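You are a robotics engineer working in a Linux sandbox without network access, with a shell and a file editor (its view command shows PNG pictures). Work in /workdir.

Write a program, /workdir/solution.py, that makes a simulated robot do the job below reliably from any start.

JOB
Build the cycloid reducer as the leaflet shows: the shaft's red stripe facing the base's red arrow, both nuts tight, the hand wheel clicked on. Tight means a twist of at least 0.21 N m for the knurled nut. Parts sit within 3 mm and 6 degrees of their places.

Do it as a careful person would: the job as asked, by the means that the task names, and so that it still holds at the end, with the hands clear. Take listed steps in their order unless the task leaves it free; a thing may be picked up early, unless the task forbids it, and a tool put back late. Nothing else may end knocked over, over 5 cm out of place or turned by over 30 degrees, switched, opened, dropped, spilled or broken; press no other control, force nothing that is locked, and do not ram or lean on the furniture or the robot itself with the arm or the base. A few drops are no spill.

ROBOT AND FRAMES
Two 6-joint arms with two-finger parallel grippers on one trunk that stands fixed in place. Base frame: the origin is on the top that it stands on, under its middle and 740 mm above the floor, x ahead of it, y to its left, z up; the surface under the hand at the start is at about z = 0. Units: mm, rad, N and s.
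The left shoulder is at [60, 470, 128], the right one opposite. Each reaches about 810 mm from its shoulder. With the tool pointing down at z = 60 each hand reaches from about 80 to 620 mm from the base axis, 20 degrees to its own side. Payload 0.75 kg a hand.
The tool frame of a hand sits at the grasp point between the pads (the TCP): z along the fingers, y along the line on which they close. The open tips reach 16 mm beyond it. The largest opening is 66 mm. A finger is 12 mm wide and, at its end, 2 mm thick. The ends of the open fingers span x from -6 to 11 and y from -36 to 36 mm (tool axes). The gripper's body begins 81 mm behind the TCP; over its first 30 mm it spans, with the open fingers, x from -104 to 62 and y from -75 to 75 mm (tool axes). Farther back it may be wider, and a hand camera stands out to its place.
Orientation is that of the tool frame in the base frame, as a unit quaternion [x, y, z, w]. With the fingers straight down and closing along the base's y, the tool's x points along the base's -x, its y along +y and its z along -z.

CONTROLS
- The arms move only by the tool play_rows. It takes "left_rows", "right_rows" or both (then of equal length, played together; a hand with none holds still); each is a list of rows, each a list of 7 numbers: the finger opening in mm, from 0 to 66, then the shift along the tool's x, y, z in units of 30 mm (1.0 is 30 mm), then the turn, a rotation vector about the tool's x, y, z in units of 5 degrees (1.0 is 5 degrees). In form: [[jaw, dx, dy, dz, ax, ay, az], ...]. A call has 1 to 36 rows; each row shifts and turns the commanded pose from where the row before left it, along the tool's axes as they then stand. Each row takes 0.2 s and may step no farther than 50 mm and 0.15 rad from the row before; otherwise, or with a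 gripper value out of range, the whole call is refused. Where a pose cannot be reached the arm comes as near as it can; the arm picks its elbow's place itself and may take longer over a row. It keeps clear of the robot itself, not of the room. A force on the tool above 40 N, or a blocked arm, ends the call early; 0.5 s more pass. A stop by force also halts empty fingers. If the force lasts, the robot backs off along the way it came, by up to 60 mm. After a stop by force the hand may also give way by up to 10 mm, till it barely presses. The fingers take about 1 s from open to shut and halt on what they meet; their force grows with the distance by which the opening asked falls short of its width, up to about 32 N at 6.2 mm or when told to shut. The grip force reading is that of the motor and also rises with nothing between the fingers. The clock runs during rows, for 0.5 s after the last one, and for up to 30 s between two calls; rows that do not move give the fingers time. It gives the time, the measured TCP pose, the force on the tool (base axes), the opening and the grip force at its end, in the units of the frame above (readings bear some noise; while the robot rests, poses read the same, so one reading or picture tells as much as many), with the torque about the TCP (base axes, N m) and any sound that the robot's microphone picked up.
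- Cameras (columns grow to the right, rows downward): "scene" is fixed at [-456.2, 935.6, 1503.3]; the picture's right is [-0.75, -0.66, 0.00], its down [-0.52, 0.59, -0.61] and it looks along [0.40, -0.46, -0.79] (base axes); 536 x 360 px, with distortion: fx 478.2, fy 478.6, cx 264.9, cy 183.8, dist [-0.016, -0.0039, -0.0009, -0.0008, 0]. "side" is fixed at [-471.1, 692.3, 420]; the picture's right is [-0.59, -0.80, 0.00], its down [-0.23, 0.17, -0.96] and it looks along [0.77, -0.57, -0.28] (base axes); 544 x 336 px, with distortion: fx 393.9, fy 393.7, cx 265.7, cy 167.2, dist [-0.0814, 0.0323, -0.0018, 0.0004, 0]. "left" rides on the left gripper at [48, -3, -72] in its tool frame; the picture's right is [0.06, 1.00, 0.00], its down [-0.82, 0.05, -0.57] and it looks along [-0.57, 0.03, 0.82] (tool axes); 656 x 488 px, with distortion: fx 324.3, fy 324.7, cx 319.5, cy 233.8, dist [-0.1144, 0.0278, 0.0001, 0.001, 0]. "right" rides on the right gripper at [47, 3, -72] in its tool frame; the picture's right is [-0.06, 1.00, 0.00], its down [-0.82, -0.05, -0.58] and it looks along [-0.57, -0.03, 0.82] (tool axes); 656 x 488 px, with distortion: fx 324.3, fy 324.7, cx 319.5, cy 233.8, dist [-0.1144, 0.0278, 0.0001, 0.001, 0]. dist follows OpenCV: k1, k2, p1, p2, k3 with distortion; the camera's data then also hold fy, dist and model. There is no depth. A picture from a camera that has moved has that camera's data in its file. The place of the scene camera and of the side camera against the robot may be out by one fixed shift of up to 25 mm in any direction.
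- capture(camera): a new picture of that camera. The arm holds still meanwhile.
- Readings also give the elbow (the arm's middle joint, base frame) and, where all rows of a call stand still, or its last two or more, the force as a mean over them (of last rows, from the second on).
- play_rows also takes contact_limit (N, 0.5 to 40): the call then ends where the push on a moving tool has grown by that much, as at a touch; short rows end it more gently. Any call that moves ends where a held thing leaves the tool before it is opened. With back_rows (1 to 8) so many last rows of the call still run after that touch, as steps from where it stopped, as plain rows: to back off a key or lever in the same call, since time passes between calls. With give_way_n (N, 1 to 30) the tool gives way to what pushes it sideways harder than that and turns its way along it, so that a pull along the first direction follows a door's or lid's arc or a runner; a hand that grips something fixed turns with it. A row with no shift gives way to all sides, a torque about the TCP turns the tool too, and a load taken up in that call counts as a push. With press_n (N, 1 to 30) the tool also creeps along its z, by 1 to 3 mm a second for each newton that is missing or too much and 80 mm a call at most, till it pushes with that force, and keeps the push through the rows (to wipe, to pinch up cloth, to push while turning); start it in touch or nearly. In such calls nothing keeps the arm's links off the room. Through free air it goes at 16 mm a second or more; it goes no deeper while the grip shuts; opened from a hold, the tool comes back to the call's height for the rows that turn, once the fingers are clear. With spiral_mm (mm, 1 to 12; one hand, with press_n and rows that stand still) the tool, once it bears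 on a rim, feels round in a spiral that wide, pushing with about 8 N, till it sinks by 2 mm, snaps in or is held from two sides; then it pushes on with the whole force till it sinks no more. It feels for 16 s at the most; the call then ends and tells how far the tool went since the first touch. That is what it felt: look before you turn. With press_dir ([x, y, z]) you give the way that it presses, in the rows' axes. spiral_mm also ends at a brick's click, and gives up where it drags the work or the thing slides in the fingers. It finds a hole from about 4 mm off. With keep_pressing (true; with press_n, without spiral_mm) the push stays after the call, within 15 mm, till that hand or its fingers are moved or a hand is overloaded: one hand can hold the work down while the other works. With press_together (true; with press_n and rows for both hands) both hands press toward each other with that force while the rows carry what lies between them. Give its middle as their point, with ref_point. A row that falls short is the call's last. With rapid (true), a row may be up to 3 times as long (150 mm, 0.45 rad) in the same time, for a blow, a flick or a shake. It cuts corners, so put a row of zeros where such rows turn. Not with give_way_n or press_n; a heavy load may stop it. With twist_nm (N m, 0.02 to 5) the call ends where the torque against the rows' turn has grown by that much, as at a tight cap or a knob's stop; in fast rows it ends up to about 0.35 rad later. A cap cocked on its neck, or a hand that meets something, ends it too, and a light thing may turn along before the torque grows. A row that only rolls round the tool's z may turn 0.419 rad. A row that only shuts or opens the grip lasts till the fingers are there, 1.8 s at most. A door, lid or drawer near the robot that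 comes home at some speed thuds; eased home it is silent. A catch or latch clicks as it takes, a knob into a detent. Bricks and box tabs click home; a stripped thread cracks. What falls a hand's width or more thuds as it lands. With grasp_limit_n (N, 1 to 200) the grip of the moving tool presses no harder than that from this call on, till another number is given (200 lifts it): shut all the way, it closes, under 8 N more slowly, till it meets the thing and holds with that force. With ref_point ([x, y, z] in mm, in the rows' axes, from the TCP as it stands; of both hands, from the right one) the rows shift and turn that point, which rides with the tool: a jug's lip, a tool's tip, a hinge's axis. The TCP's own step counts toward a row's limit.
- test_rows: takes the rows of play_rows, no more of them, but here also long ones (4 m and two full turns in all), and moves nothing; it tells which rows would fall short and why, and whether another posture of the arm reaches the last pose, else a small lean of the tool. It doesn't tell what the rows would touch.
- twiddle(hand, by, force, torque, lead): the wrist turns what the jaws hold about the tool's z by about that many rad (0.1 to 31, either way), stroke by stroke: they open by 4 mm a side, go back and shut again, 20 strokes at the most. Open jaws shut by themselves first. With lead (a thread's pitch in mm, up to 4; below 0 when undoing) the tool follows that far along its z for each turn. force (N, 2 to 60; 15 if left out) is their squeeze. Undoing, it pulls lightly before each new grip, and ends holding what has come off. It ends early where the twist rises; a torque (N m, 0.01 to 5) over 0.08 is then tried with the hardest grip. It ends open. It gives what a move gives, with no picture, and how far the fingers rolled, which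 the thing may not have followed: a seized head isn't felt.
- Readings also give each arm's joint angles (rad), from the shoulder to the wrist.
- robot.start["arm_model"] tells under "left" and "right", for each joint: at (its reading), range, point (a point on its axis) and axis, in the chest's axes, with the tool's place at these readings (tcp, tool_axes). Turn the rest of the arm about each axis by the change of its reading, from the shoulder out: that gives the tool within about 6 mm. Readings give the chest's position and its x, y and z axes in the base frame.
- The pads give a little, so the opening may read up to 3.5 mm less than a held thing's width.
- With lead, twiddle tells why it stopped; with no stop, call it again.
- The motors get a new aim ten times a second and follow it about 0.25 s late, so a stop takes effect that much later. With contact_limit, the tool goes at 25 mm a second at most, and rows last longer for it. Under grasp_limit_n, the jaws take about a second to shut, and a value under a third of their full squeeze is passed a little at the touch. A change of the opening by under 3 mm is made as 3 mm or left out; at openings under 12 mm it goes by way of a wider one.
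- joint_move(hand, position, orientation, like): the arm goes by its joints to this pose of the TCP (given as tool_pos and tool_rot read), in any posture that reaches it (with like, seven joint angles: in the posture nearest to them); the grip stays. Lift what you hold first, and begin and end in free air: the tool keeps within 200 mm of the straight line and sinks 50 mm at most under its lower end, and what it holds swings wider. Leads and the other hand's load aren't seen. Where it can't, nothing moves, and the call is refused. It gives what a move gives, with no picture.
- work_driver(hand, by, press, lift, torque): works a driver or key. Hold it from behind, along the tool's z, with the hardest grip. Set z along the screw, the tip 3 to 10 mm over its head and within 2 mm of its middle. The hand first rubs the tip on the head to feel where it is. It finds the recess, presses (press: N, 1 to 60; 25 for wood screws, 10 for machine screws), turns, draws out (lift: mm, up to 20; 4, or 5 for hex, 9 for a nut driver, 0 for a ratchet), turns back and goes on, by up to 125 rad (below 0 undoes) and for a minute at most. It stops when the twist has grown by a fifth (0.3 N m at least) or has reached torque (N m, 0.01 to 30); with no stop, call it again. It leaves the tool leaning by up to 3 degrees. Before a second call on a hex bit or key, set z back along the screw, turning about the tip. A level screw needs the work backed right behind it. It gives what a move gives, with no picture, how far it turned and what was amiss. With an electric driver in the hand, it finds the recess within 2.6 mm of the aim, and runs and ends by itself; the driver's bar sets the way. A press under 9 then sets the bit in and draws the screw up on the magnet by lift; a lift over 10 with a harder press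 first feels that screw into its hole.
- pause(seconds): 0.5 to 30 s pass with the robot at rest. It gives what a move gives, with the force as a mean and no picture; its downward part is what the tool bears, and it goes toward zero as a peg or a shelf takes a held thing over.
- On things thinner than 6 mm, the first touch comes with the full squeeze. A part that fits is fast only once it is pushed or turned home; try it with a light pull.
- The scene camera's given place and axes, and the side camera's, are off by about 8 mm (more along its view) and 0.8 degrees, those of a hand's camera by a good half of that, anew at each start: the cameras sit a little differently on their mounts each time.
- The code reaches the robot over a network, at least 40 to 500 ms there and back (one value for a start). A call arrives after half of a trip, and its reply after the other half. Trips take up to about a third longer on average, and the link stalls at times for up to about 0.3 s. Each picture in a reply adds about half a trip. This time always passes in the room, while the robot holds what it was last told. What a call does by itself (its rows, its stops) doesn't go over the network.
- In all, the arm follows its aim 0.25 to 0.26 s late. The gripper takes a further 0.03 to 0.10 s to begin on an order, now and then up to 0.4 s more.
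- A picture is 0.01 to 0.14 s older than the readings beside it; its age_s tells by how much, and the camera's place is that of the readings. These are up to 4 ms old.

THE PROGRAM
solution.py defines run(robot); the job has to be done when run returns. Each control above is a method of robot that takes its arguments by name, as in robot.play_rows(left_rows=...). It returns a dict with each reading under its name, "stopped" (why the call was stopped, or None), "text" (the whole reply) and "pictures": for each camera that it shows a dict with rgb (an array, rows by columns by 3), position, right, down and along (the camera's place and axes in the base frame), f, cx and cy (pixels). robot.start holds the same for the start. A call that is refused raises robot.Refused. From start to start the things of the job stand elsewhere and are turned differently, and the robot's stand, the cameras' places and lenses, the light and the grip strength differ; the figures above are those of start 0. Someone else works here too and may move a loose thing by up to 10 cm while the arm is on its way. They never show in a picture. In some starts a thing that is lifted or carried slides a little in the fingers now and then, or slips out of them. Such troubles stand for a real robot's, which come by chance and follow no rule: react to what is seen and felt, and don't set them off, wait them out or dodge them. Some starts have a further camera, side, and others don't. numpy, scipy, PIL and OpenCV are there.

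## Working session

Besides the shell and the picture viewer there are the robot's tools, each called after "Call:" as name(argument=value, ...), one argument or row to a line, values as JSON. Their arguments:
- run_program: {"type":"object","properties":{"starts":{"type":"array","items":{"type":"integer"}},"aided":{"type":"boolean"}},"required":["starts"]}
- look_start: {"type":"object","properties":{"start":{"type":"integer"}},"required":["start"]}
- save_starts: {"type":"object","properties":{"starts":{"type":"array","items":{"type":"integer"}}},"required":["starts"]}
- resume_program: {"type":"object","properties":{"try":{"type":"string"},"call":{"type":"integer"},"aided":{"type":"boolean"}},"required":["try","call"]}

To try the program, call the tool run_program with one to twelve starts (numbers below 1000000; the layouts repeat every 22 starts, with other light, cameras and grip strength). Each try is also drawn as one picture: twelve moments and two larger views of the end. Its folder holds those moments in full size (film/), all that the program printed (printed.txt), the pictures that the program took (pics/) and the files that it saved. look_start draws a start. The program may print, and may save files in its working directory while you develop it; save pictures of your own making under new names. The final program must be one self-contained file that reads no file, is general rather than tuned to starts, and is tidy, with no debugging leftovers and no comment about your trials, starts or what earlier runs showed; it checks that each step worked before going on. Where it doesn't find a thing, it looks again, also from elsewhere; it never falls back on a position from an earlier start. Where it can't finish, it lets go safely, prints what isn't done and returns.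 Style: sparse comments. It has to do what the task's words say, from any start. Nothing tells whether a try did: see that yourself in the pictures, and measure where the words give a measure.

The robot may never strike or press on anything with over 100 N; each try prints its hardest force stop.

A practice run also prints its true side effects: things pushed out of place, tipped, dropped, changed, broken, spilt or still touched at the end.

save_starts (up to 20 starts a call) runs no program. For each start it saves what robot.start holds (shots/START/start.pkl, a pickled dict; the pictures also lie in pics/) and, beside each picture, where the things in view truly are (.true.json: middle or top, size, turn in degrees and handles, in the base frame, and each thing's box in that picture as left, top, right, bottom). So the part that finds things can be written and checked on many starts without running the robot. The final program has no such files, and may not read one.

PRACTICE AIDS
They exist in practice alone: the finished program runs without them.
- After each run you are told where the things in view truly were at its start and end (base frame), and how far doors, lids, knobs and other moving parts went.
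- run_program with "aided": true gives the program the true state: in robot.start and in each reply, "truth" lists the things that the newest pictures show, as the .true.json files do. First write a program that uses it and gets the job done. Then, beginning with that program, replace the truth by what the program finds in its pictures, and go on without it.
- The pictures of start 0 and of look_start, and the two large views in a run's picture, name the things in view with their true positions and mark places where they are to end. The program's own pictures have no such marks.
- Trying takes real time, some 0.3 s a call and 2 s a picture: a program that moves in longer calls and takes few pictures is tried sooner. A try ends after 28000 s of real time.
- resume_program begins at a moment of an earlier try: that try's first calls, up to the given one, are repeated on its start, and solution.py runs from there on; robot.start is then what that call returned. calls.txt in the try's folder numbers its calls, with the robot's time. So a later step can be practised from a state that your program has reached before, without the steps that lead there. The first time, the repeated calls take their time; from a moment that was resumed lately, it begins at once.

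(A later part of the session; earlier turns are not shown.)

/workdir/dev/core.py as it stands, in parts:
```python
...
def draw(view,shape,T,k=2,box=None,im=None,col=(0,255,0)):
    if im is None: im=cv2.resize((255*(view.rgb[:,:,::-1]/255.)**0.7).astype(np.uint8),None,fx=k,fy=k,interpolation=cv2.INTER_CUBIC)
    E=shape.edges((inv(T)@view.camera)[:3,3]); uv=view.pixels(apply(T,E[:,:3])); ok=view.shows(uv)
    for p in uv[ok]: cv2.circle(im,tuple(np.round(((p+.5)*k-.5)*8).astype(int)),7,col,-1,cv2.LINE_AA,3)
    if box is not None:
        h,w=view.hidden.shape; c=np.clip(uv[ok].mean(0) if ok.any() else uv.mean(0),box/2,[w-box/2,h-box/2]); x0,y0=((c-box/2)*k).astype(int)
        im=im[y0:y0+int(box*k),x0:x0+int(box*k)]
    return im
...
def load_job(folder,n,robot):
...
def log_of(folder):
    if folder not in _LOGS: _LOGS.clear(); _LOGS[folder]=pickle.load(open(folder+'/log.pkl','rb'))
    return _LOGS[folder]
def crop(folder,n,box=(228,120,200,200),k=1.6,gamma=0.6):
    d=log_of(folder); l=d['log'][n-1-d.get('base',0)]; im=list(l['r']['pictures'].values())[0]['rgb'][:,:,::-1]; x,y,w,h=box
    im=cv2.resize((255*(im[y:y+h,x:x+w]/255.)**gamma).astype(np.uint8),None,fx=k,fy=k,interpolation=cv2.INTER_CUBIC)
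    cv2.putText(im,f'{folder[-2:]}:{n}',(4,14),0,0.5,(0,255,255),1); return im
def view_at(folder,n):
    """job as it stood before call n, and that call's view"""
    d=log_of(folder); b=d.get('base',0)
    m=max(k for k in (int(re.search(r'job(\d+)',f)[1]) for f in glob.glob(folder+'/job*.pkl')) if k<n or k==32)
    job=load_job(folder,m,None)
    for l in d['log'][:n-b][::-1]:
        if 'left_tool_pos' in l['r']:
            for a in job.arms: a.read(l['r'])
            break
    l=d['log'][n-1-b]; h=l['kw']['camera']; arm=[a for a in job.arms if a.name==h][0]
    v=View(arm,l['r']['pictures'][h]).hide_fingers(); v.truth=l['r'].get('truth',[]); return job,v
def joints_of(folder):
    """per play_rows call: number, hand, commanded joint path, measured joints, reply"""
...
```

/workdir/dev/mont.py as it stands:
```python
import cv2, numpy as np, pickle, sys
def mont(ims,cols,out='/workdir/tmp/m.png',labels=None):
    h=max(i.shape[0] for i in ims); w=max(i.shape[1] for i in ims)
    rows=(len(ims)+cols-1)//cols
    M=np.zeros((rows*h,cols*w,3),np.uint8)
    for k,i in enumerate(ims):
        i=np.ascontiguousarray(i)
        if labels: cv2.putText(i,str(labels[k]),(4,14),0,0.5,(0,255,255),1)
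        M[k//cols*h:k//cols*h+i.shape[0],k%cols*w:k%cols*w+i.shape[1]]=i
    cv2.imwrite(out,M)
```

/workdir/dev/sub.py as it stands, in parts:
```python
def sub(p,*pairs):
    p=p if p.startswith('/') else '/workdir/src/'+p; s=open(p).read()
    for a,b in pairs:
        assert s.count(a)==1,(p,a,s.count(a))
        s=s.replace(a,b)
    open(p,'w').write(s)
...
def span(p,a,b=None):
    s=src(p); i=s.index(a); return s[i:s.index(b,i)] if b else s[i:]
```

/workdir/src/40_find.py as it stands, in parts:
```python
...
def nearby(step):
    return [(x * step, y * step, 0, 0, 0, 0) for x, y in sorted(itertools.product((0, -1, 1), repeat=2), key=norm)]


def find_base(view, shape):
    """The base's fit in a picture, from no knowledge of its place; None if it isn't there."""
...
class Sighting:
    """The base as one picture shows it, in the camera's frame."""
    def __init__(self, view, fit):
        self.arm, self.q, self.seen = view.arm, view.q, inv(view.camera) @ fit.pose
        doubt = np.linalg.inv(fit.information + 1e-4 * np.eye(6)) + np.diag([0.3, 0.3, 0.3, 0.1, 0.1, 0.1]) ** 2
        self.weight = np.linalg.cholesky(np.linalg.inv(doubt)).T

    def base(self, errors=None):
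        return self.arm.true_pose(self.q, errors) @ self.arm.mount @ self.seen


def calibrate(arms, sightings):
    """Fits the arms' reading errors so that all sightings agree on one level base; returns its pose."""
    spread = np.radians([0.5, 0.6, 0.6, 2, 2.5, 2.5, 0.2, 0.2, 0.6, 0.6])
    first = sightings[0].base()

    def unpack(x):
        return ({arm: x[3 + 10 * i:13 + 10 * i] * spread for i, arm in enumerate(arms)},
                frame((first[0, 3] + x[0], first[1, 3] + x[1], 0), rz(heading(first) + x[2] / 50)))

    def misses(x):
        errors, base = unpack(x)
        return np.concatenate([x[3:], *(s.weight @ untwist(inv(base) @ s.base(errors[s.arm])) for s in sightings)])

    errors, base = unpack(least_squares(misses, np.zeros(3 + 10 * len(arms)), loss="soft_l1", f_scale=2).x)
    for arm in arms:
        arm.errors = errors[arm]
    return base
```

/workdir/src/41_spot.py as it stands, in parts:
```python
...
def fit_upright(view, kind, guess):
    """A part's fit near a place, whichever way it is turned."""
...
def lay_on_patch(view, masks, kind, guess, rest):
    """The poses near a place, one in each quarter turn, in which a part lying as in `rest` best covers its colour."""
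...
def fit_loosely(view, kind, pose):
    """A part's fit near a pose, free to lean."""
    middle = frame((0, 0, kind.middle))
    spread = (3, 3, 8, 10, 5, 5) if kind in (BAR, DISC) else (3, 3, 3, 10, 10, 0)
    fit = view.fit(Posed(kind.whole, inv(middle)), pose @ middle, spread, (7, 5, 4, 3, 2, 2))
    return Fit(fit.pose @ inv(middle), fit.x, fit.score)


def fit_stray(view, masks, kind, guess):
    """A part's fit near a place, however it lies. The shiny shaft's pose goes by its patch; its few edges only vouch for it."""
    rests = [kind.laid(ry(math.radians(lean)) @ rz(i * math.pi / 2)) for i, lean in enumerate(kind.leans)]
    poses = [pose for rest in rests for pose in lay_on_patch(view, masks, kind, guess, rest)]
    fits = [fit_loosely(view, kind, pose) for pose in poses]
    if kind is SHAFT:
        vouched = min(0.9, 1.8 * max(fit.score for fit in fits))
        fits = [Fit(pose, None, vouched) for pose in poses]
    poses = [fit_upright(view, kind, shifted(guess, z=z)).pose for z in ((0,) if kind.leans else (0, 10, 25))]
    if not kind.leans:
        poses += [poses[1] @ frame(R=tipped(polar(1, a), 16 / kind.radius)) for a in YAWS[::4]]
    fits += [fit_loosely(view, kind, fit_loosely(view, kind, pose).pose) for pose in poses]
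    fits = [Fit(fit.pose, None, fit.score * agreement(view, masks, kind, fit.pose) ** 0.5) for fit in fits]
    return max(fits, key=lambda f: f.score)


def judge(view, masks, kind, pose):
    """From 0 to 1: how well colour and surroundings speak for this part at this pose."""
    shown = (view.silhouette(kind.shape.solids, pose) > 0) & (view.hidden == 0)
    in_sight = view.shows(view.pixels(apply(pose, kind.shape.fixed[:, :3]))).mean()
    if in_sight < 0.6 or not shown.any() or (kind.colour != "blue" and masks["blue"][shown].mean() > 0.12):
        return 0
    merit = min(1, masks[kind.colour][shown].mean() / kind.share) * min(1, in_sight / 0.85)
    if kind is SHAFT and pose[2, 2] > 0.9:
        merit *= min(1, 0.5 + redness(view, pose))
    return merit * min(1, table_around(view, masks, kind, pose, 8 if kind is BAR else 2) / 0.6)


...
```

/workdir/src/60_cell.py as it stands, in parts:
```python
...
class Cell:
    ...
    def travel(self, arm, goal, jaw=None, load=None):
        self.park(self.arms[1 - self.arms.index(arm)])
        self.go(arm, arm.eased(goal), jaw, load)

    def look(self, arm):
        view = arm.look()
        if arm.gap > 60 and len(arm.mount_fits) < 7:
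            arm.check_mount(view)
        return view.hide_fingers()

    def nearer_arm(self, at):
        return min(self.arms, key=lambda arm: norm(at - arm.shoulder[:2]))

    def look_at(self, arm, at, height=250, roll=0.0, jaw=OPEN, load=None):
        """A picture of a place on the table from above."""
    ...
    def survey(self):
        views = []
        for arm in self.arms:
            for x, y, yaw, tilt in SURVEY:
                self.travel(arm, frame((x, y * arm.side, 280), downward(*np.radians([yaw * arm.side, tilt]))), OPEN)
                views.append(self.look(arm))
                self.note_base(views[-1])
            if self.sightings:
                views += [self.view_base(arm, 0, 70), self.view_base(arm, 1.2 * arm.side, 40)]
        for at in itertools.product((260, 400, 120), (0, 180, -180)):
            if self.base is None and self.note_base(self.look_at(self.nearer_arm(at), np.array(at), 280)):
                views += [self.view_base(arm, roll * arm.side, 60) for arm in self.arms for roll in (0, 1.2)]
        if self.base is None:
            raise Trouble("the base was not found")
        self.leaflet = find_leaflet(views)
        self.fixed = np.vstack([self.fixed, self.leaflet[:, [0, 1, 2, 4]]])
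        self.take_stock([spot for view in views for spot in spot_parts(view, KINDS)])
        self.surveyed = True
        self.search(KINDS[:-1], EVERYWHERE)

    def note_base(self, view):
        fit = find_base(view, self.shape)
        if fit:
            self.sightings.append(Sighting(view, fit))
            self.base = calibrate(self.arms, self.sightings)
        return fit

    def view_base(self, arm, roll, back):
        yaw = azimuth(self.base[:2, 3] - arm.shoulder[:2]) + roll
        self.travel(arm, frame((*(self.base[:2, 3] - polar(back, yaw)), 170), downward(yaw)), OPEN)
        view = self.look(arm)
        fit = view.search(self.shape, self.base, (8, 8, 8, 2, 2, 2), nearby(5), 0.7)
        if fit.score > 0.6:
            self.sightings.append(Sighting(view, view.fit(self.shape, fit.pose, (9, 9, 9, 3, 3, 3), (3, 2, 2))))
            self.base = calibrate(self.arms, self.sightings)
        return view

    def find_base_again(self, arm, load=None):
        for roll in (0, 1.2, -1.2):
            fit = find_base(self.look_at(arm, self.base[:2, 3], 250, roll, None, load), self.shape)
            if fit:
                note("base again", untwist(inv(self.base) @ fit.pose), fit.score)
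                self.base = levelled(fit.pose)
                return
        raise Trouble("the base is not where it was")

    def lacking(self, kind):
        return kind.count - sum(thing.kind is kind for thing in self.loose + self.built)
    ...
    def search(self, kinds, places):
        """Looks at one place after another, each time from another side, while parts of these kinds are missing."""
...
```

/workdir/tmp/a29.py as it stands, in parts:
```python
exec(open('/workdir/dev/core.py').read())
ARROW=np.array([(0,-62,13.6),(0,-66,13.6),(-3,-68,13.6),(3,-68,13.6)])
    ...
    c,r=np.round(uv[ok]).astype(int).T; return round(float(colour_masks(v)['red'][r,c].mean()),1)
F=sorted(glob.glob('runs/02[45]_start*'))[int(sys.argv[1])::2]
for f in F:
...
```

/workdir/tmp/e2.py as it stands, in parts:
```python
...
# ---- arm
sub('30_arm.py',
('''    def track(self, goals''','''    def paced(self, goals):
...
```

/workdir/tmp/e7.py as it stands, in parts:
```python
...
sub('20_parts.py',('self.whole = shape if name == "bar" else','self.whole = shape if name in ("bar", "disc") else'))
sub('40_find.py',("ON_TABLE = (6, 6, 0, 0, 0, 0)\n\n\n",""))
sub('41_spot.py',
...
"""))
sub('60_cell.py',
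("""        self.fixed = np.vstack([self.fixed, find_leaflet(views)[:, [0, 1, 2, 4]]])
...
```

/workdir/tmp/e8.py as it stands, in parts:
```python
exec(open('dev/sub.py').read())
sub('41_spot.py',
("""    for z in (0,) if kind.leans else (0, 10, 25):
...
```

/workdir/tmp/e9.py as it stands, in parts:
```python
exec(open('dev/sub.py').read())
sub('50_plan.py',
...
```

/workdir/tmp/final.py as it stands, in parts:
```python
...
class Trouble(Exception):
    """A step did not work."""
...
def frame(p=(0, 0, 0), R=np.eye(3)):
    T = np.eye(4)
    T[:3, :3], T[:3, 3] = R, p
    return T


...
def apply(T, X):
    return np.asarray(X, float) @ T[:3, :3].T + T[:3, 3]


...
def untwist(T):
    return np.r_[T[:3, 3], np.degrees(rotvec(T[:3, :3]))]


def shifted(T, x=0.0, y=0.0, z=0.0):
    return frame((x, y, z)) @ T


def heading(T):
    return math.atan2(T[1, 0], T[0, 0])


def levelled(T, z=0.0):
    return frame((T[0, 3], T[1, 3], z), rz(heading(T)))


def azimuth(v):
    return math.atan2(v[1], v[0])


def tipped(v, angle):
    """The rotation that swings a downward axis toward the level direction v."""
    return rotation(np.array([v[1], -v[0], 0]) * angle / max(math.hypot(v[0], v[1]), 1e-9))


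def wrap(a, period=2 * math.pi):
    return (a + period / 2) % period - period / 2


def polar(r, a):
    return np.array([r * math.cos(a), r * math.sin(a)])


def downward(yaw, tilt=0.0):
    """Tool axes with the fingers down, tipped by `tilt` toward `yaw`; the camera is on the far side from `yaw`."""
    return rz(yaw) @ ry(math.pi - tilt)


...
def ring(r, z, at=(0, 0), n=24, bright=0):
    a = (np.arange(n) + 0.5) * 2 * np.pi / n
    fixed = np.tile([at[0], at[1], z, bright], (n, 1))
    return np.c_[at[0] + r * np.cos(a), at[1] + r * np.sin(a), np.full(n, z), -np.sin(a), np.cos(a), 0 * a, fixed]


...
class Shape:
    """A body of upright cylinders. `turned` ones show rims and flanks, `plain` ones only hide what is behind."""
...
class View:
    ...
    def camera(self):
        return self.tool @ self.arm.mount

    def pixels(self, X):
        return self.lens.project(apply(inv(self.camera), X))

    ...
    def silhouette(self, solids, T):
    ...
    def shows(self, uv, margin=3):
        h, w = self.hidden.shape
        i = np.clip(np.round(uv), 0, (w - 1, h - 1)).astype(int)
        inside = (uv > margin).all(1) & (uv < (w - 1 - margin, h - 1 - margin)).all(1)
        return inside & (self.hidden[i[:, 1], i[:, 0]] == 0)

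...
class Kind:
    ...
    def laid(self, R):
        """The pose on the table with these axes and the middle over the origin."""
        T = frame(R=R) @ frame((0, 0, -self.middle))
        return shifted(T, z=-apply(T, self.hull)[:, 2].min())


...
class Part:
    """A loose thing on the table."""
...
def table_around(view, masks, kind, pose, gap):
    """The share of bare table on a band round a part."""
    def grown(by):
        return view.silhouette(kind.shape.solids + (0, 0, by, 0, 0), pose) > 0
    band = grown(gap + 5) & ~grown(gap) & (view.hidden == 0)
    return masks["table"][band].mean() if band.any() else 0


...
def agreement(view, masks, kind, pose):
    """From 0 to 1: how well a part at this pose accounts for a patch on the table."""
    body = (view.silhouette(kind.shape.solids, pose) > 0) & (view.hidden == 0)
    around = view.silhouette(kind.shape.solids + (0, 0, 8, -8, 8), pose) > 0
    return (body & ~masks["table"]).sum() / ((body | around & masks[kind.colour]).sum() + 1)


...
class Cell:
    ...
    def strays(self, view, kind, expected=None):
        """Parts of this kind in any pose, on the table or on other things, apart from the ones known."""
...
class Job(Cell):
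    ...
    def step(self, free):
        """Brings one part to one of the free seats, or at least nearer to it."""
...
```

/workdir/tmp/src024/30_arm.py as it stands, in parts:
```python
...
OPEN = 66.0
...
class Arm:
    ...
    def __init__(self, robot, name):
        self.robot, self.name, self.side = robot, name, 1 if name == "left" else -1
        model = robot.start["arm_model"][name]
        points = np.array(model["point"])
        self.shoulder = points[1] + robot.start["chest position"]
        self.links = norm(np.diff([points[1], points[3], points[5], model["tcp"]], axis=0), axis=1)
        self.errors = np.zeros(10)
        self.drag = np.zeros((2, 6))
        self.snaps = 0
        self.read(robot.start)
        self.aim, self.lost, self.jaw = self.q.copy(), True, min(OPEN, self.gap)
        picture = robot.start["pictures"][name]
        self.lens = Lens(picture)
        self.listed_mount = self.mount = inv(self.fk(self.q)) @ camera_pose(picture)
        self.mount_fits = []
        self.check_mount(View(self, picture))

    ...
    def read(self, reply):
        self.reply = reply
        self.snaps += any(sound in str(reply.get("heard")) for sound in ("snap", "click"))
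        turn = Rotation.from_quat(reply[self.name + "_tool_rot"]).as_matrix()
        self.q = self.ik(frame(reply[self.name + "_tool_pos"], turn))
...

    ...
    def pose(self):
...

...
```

```bash
cd /workdir; cp -r src tmp/src025; cat > tmp/e10.py <<'EOF'
exec(open('dev/sub.py').read())
sub('40_find.py',
("""        self.arm, self.q, self.seen = view.arm, view.q, inv(view.camera) @ fit.pose
""","""        self.arm, self.q, self.seen, self.score = view.arm, view.q, inv(view.camera) @ fit.pose, fit.score
"""),
('''def calibrate(arms, sightings):
    """Fits the arms' reading errors so that all sightings agree on one level base; returns its pose."""
    spread = np.radians([0.5, 0.6, 0.6, 2, 2.5, 2.5, 0.2, 0.2, 0.6, 0.6])
''','''def majority(sightings):
    """The largest group of sightings that roughly agree: one that shows only part of the base may have it turned round."""
    poses = [s.base(np.zeros(10)) for s in sightings]
    groups = [[s for s, B in zip(sightings, poses) if norm(untwist(inv(A) @ B) / np.repeat((120, 30), 3)) < 1] for A in poses]
    return max(groups, key=lambda group: sum(s.score for s in group))


def calibrate(arms, sightings):
    """Fits the arms' reading errors so that the sightings agree on one level base; returns its pose."""
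    spread, sightings = np.radians([0.5, 0.6, 0.6, 2, 2.5, 2.5, 0.2, 0.2, 0.6, 0.6]), majority(sightings)
'''))
sub('60_cell.py',
(span('60_cell.py','            if self.sightings:\n','        self.leaflet = find'),
'''            views += self.study_base(arm)
        for at in itertools.product((260, 400, 120), (0, 180, -180)):
            if self.base is None:
                self.note_base(self.look_at(self.nearer_arm(at), np.array(at), 280))
        if self.base is None:
            raise Trouble("the base was not found")
        views += [view for arm in self.arms for view in self.study_base(arm)]
'''),
(span('60_cell.py','    def note_base','    def find_base_again'),
'''    def note_base(self, view):
        fit = find_base(view, self.shape)
        if fit:
            self.sightings.append(Sighting(view, fit))
            self.base = calibrate(self.arms, self.sightings)

    def study_base(self, arm):
        """Near pictures of the base, till two have served to calibrate this arm."""
        views = []
        for roll, back in ((0, 70), (1.2, 40), (-1.2, 40), (0.6, 90)):
            if self.base is None or arm.near_sightings == 2:
                break
            yaw = azimuth(self.base[:2, 3] - arm.shoulder[:2]) + roll * arm.side
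            self.travel(arm, frame((*(self.base[:2, 3] - polar(back, yaw)), 170), downward(yaw)), OPEN)
            view = self.look(arm)
            views.append(view)
            rough = view.search(self.shape, self.base, (8, 8, 8, 2, 2, 2), nearby(5), 0.7)
            if rough.score > 0.6:
                fits = [view.fit(self.shape, rough.pose @ frame(R=rz(a)), (9, 9, 9, 3, 3, 3), (3, 2, 2)) for a in (0, math.pi)]
                self.sightings.append(Sighting(view, max(fits, key=lambda f: f.score)))
                self.base = calibrate(self.arms, self.sightings)
                arm.near_sightings += 1
            else:
                self.note_base(view)
        return views

'''),
("""                self.base = levelled(fit.pose)
                return
""","""                flipped = abs(wrap(heading(fit.pose) - heading(self.base))) > 2.4
                self.base = levelled(fit.pose) @ frame(R=rz(math.pi * flipped))
                return
"""))
sub('30_arm.py',("        self.snaps = 0\n","        self.snaps, self.near_sightings = 0, 0\n"))
EOF
python tmp/e10.py; cat > tmp/a30.py <<'EOF'
exec(open('/workdir/dev/core.py').read())
Sighting.score=0.8
for f in sorted(glob.glob('runs/02[45]_start*')+glob.glob('runs/018_start*')):
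    n=min(int(re.search(r'job(\d+)',x)[1]) for x in glob.glob(f+'/job*.pkl')); j=load_job(f,n,None); old=[a.errors for a in j.arms]; b=calibrate(j.arms,j.sightings)
    k=len(j.sightings)-len(majority(j.sightings))
    P=[s.base(np.zeros(10)) for s in majority(j.sightings)]
    spread=max(norm(untwist(inv(A)@B)/np.repeat((120,30),3)) for A in P for B in P)
    if k or spread>0.55: print(f,'dropped',k,'spread',round(spread,2),np.degrees(old[0]),'->',np.degrees(j.arms[0].errors))
f='runs/025_start104'
for c in joints_of(f):
    if c['n']==212: print(c['q0'],'->',c['q']); print(c['P'][-6:]); print([l for l in c['r']['text'].split('\n') if 'reach' in l])
EOF
python tmp/a30.py; grep -n "passe" runs/025_start106/notes.txt | cut -c1-60;  python tmp/a15.py runs/025_start106 | cut -c1-300
```

```text
runs/018_start134 dropped 1 spread 0.36 [-0.81  0.44 -0.75  1.63 -0.46 -1.91  0.05 -0.03  0.53 -0.22] -> [-0.8   0.09  0.31  1.41 -0.92 -1.88 -0.12  0.06  0.46 -0.01]
runs/025_start103 dropped 1 spread 0.33 [ 0.23 -0.03  0.85  2.64  1.36 -1.7   0.52  0.05 24.64 -0.12] -> [ 1.14  0.69 -0.34 -1.37  2.89  0.2  -0.28 -0.03  0.01 -0.1 ]
[-0.31  0.29  1.66 -0.04  1.88  0.01] -> [ 0.01 -0.    2.24 -0.42  1.56 -0.46]
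[[ 0.01 -0.    2.25 -0.42  1.55 -0.44]
 [ 0.01  0.04  2.28 -0.42  1.48 -0.42]
 [ 0.01  0.09  2.3  -0.43  1.42 -0.39]
 [ 0.01  0.09  2.3  -0.43  1.42 -0.39]
 [ 0.01  0.09  2.3  -0.43  1.42 -0.39]
 [ 0.01  0.08  2.29 -0.43  1.42 -0.4 ]]
["left hand out of reach, approached as far as the arm can: row 15 (row 15: the arm would meet the robot's body; short by 17.0 mm and 0.0 rad)"]
runs/025_start106 89 right     settle [0.67 0.1 ] 4.37 [-0.81  0.26 -0.29] 
    stopped in row 3 (right hand): the force on the tool passed its limit at 60 N (the readings are from after the stop); the commanded pose is now the measured one 
    q0 [ 57.4   3.1 126.2   3.2  50.3  -0.1] [ 187.6 -254.3   44.3] end [ 57.6   2.8 126.5   2.9  49.6   0.5] [ 188.  -254.1   44. ] [-2.9, -3.6, -0.4] m 0.01 rows 6
        [ 57.3   4.2 127.1   3.5  48.3  -0.4] [ 186.99 -255.13   35.61]
        [ 57.3   5.4 127.8   3.5  46.5  -0.6] [ 186.62 -255.77   27.86]
        [ 57.2   6.5 128.5   3.6  44.7  -0.8] [ 186.9  -256.79   20.12]
        [ 57.2   6.5 128.5   3.6  44.7  -0.8] [ 186.9  -256.79   20.12]
        [ 57.2   6.5 128.5   3.6  44.7  -0.8] [ 186.9  -256.79   20.12]
        [ 57.3   5.8 128.    3.5  44.9  -0.6] [ 188.6  -253.35   25.1 ]
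runs/025_start106 worst [0.24 0.24 0.25 0.25 0.26]
```

```bash
cd /workdir; awk "/#### trial nut/{f=1} f{print} /#### FAILED nut/{if(f)exit}" runs/025_start106/notes.txt | grep -v "settle\|== state\|  move\|####" | cut -c1-120 | tail -8; cat > tmp/a21.py <<'EOF'
exec(open('/workdir/dev/core.py').read())
def full(folder,n,k=0.72):
    return crop(folder,n,(0,0,656,488),k,0.7)
ims=[full('runs/025_start106',n) for n in (73,81)]+[full('runs/025_start107',n) for n in (164,166)]+[full('runs/025_start101',n) for n in (73,75,77,79)]
cv2.imwrite('tmp/v.png',np.vstack([np.hstack(ims[:4]),np.hstack(ims[4:])]))
EOF
python tmp/a21.py || grep -n capture runs/025_start101/calls.txt | sed -n 20,32p
```

```text
[73] stray? nut [ 210.11 -361.02] 0.93 lean 0.0
[75] stray? nut [ 210.11 -361.02] 0.93 lean 0.0
[77] stray? nut [ 210.11 -361.02] 0.93 lean 0.0
[79] found nut [ 210.21 -262.51] 0.57 lean 0.0
[79] relay 0.44 1000.0 [120. -40.]
[81] TROUBLE the nut is not where it was
[83] stray? nut [268.02  -0.79] 0.56 lean 64.43
[85] TROUBLE the nut is not where it was
```

View /workdir/tmp/v.png

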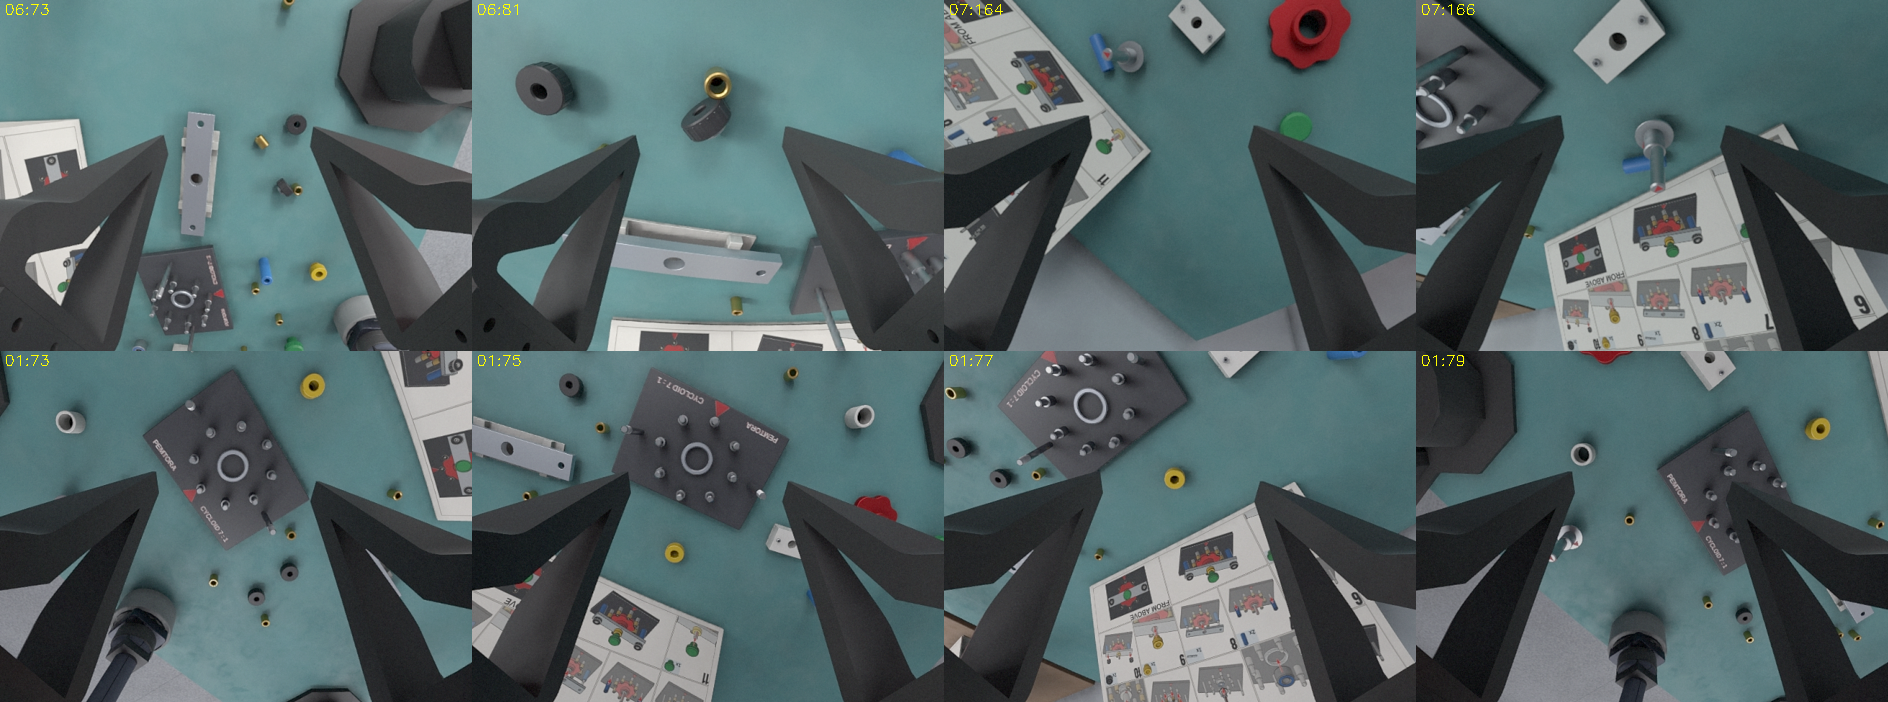

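```bash
cd /workdir; cat > tmp/a22.py <<'EOF'
exec(open('/workdir/dev/core.py').read())
_fs=fit_stray; _j=judge
ims=[]
def fit_stray(view,masks,kind,guess):
    if norm(guess[:2,3]-AT)>30: return Fit(guess,None,0)
    f=_fs(view,masks,kind,guess); p=Part(kind,f.pose)
    shown=(view.silhouette(kind.shape.solids,f.pose)>0)&(view.hidden==0)
    print('   guess',guess[:3,3].round(),'->',p.at.round(),'lean',round(p.lean),'z',round(f.pose[2,3],1),'score',round(f.score,2),'agree',round(agreement(view,masks,kind,f.pose),2),'judge',round(_j(view,masks,kind,f.pose),2),'colour',round(masks[kind.colour][shown].mean(),2),'table',round(table_around(view,masks,kind,f.pose,2),2))
    ims.append(cv2.resize(draw(view,kind.whole,f.pose,4,90),(300,300)))
    return f
C=[('runs/025_start106',n,NUT,(210,-262),0) for n in(73,75,77,79,83)]+[('runs/025_start106',81,NUT,(210,-262),1)]
d=log_of('runs/025_start101'); C+=[('runs/025_start101',n,BEARING,(318,329),0) for n in range(73,150) if d['log'][n-1]['name']=='capture' and d['log'][n-1]['kw']['camera']=='left']
for f,n,kind,AT,near in C:
    j,v=view_at(f,n); X=np.array([[*AT,12.]])
    if not v.shows(v.pixels(X))[0]: continue
    print(f[-3:],n,'way',(X[0]-v.camera[:3,3]).round())
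    j.loose=[p for p in j.loose if not(p.kind is kind and norm(p.at-AT)<30)]
    e=Part(kind,frame((*AT,0))) if near else None
    k=len(ims); j.strays(v,kind,e)
    if len(ims)==k: ims.append(cv2.resize(draw(v,Shape(marks=[ring(1,12)],plain=[(0,0,.1,0,1)]),frame((*AT,0)),4,90),(300,300)))
ims=(ims+[ims[0]*0]*12)[:12]
cv2.imwrite('tmp/v.png',np.vstack([np.hstack(ims[:6]),np.hstack(ims[6:])]))
EOF
python tmp/a22.py
```

```text
106 73 way [ -91.  124. -325.]
   guess [ 209. -261.    0.] -> [ 205. -265.] lean 91 z 13.7 score 0.4 agree 0.76 judge 1 colour 0.63 table 0.72
106 75 way [ -62.  110. -326.]
   guess [ 209. -264.    0.] -> [ 210. -264.] lean 92 z 12.8 score 0.43 agree 0.65 judge 1 colour 0.7 table 0.8
106 79 way [ -34.   -3. -326.]
   guess [ 209. -262.    0.] -> [ 209. -264.] lean 89 z 13.5 score 0.59 agree 0.79 judge 1 colour 0.81 table 0.9
106 83 way [  15.   24. -327.]
   guess [ 210. -263.    0.] -> [ 209. -267.] lean 92 z 13.7 score 0.52 agree 0.74 judge 1 colour 0.78 table 0.97
106 81 way [  51.   14. -128.]
   guess [ 212. -261.    0.] -> [ 213. -262.] lean 84 z 11.1 score 0.4 agree 0.72 judge 1 colour 0.72 table 0.86
   guess [ 210. -262.    0.] -> [ 214. -259.] lean 66 z 9.7 score 0.36 agree 0.72 judge 1 colour 0.76 table 0.81
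101 117 way [ 108.  159. -221.]
   guess [320. 325.   0.] -> [317. 343.] lean 54 z 10.9 score 0.63 agree 0.62 judge 0 colour 0.89 table 0.88
101 130 way [-133.  266. -130.]
101 144 way [-40. 220. -66.]
```

View /workdir/tmp/v.png

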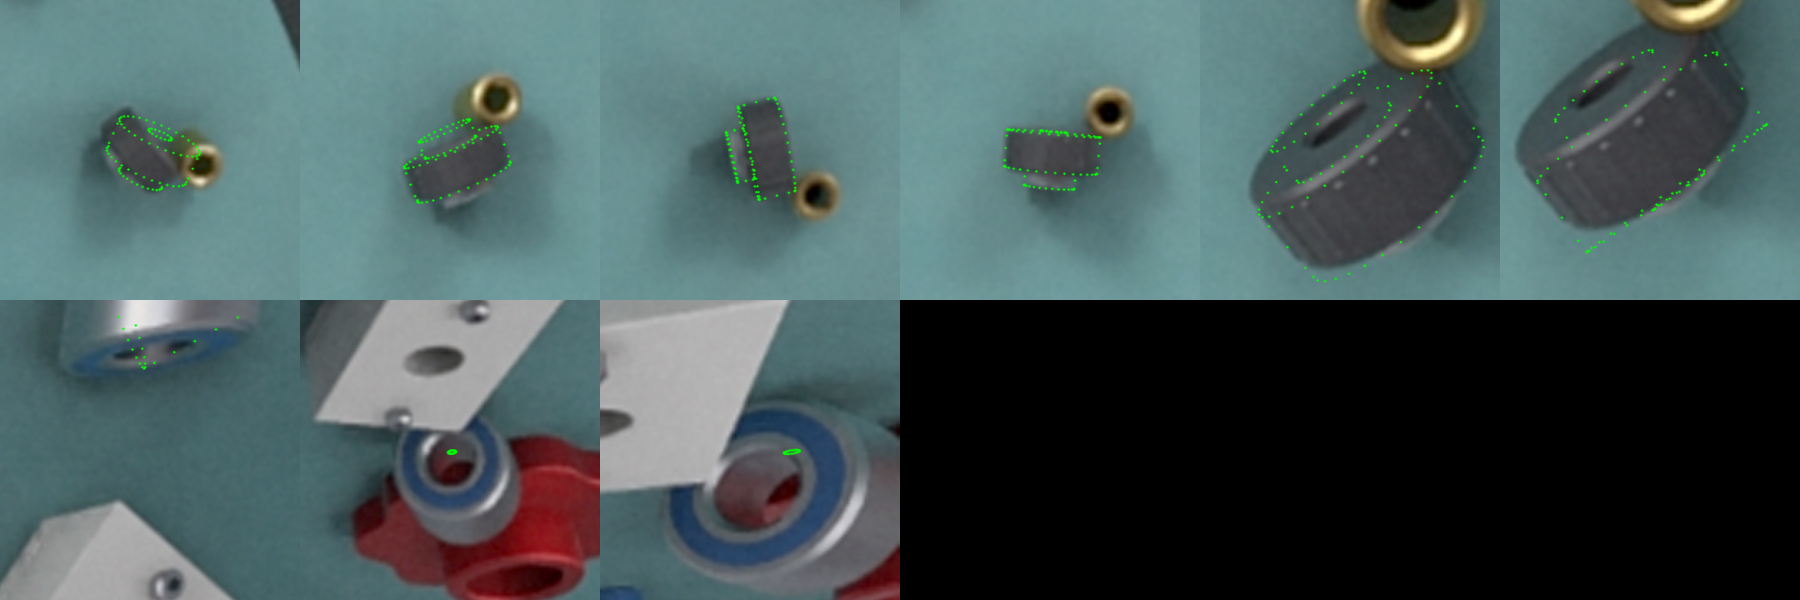

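```bash
cd /workdir; cat > tmp/e11.py <<'EOF'
exec(open('dev/sub.py').read())
sub('41_spot.py',
(span('41_spot.py','def fit_stray','def judge'),
'''def fit_stray(view, masks, kind, guess):
    """A part's fit near a place, however it lies."""
    def best(fits):
        return max((Fit(f.pose, None, f.score * agreement(view, masks, kind, f.pose) ** 0.5) for f in fits), key=lambda f: f.score)

    rests = [kind.laid(ry(math.radians(lean)) @ rz(i * math.pi / 2)) for i, lean in enumerate(kind.leans)]
    poses = [pose for rest in rests for pose in lay_on_patch(view, masks, kind, guess, rest)]
    fits = [fit_loosely(view, kind, pose) for pose in poses]
    if kind is SHAFT:  # it is shiny: the pose goes by its patch, and its few edges only vouch for it
        vouched = min(0.9, 1.8 * max(fit.score for fit in fits))
        fits = [Fit(pose, None, vouched) for pose in poses]
    elif fits:
        found = best(fits).pose
        middle = apply(found, (0, 0, kind.height / 2))
        turned = [frame(middle, rz(a)) @ frame(-middle) @ found for a in (-0.25, 0, 0.25, math.pi)]
        fits += [fit_loosely(view, kind, shifted(pose, *step[:2])) for pose in turned for step in nearby(3)[:5]]
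    poses = [fit_upright(view, kind, shifted(guess, z=z)).pose for z in ((0,) if kind.leans else (0, 10, 25))]
    if not kind.leans:
        poses += [poses[1] @ frame(R=tipped(polar(1, a), 16 / kind.radius)) for a in YAWS[::4]]
    return best(fits + [fit_loosely(view, kind, fit_loosely(view, kind, pose).pose) for pose in poses])


'''))
EOF
python tmp/e11.py; python tmp/a22.py | grep -A1 "^106" | grep guess | cut -c1-100
```

```text
   guess [ 209. -261.    0.] -> [ 208. -265.] lean 93 z 14.2 score 0.69 agree 0.79 judge 1 colour 0.
   guess [ 209. -264.    0.] -> [ 212. -264.] lean 87 z 13.0 score 0.56 agree 0.65 judge 1 colour 0.
   guess [ 209. -262.    0.] -> [ 208. -265.] lean 81 z 12.5 score 0.67 agree 0.77 judge 1 colour 0.
   guess [ 210. -263.    0.] -> [ 209. -267.] lean 93 z 13.5 score 0.59 agree 0.73 judge 1 colour 0.
   guess [ 212. -261.    0.] -> [ 209. -265.] lean 88 z 12.6 score 0.6 agree 0.71 judge 1 colour 0.6
```

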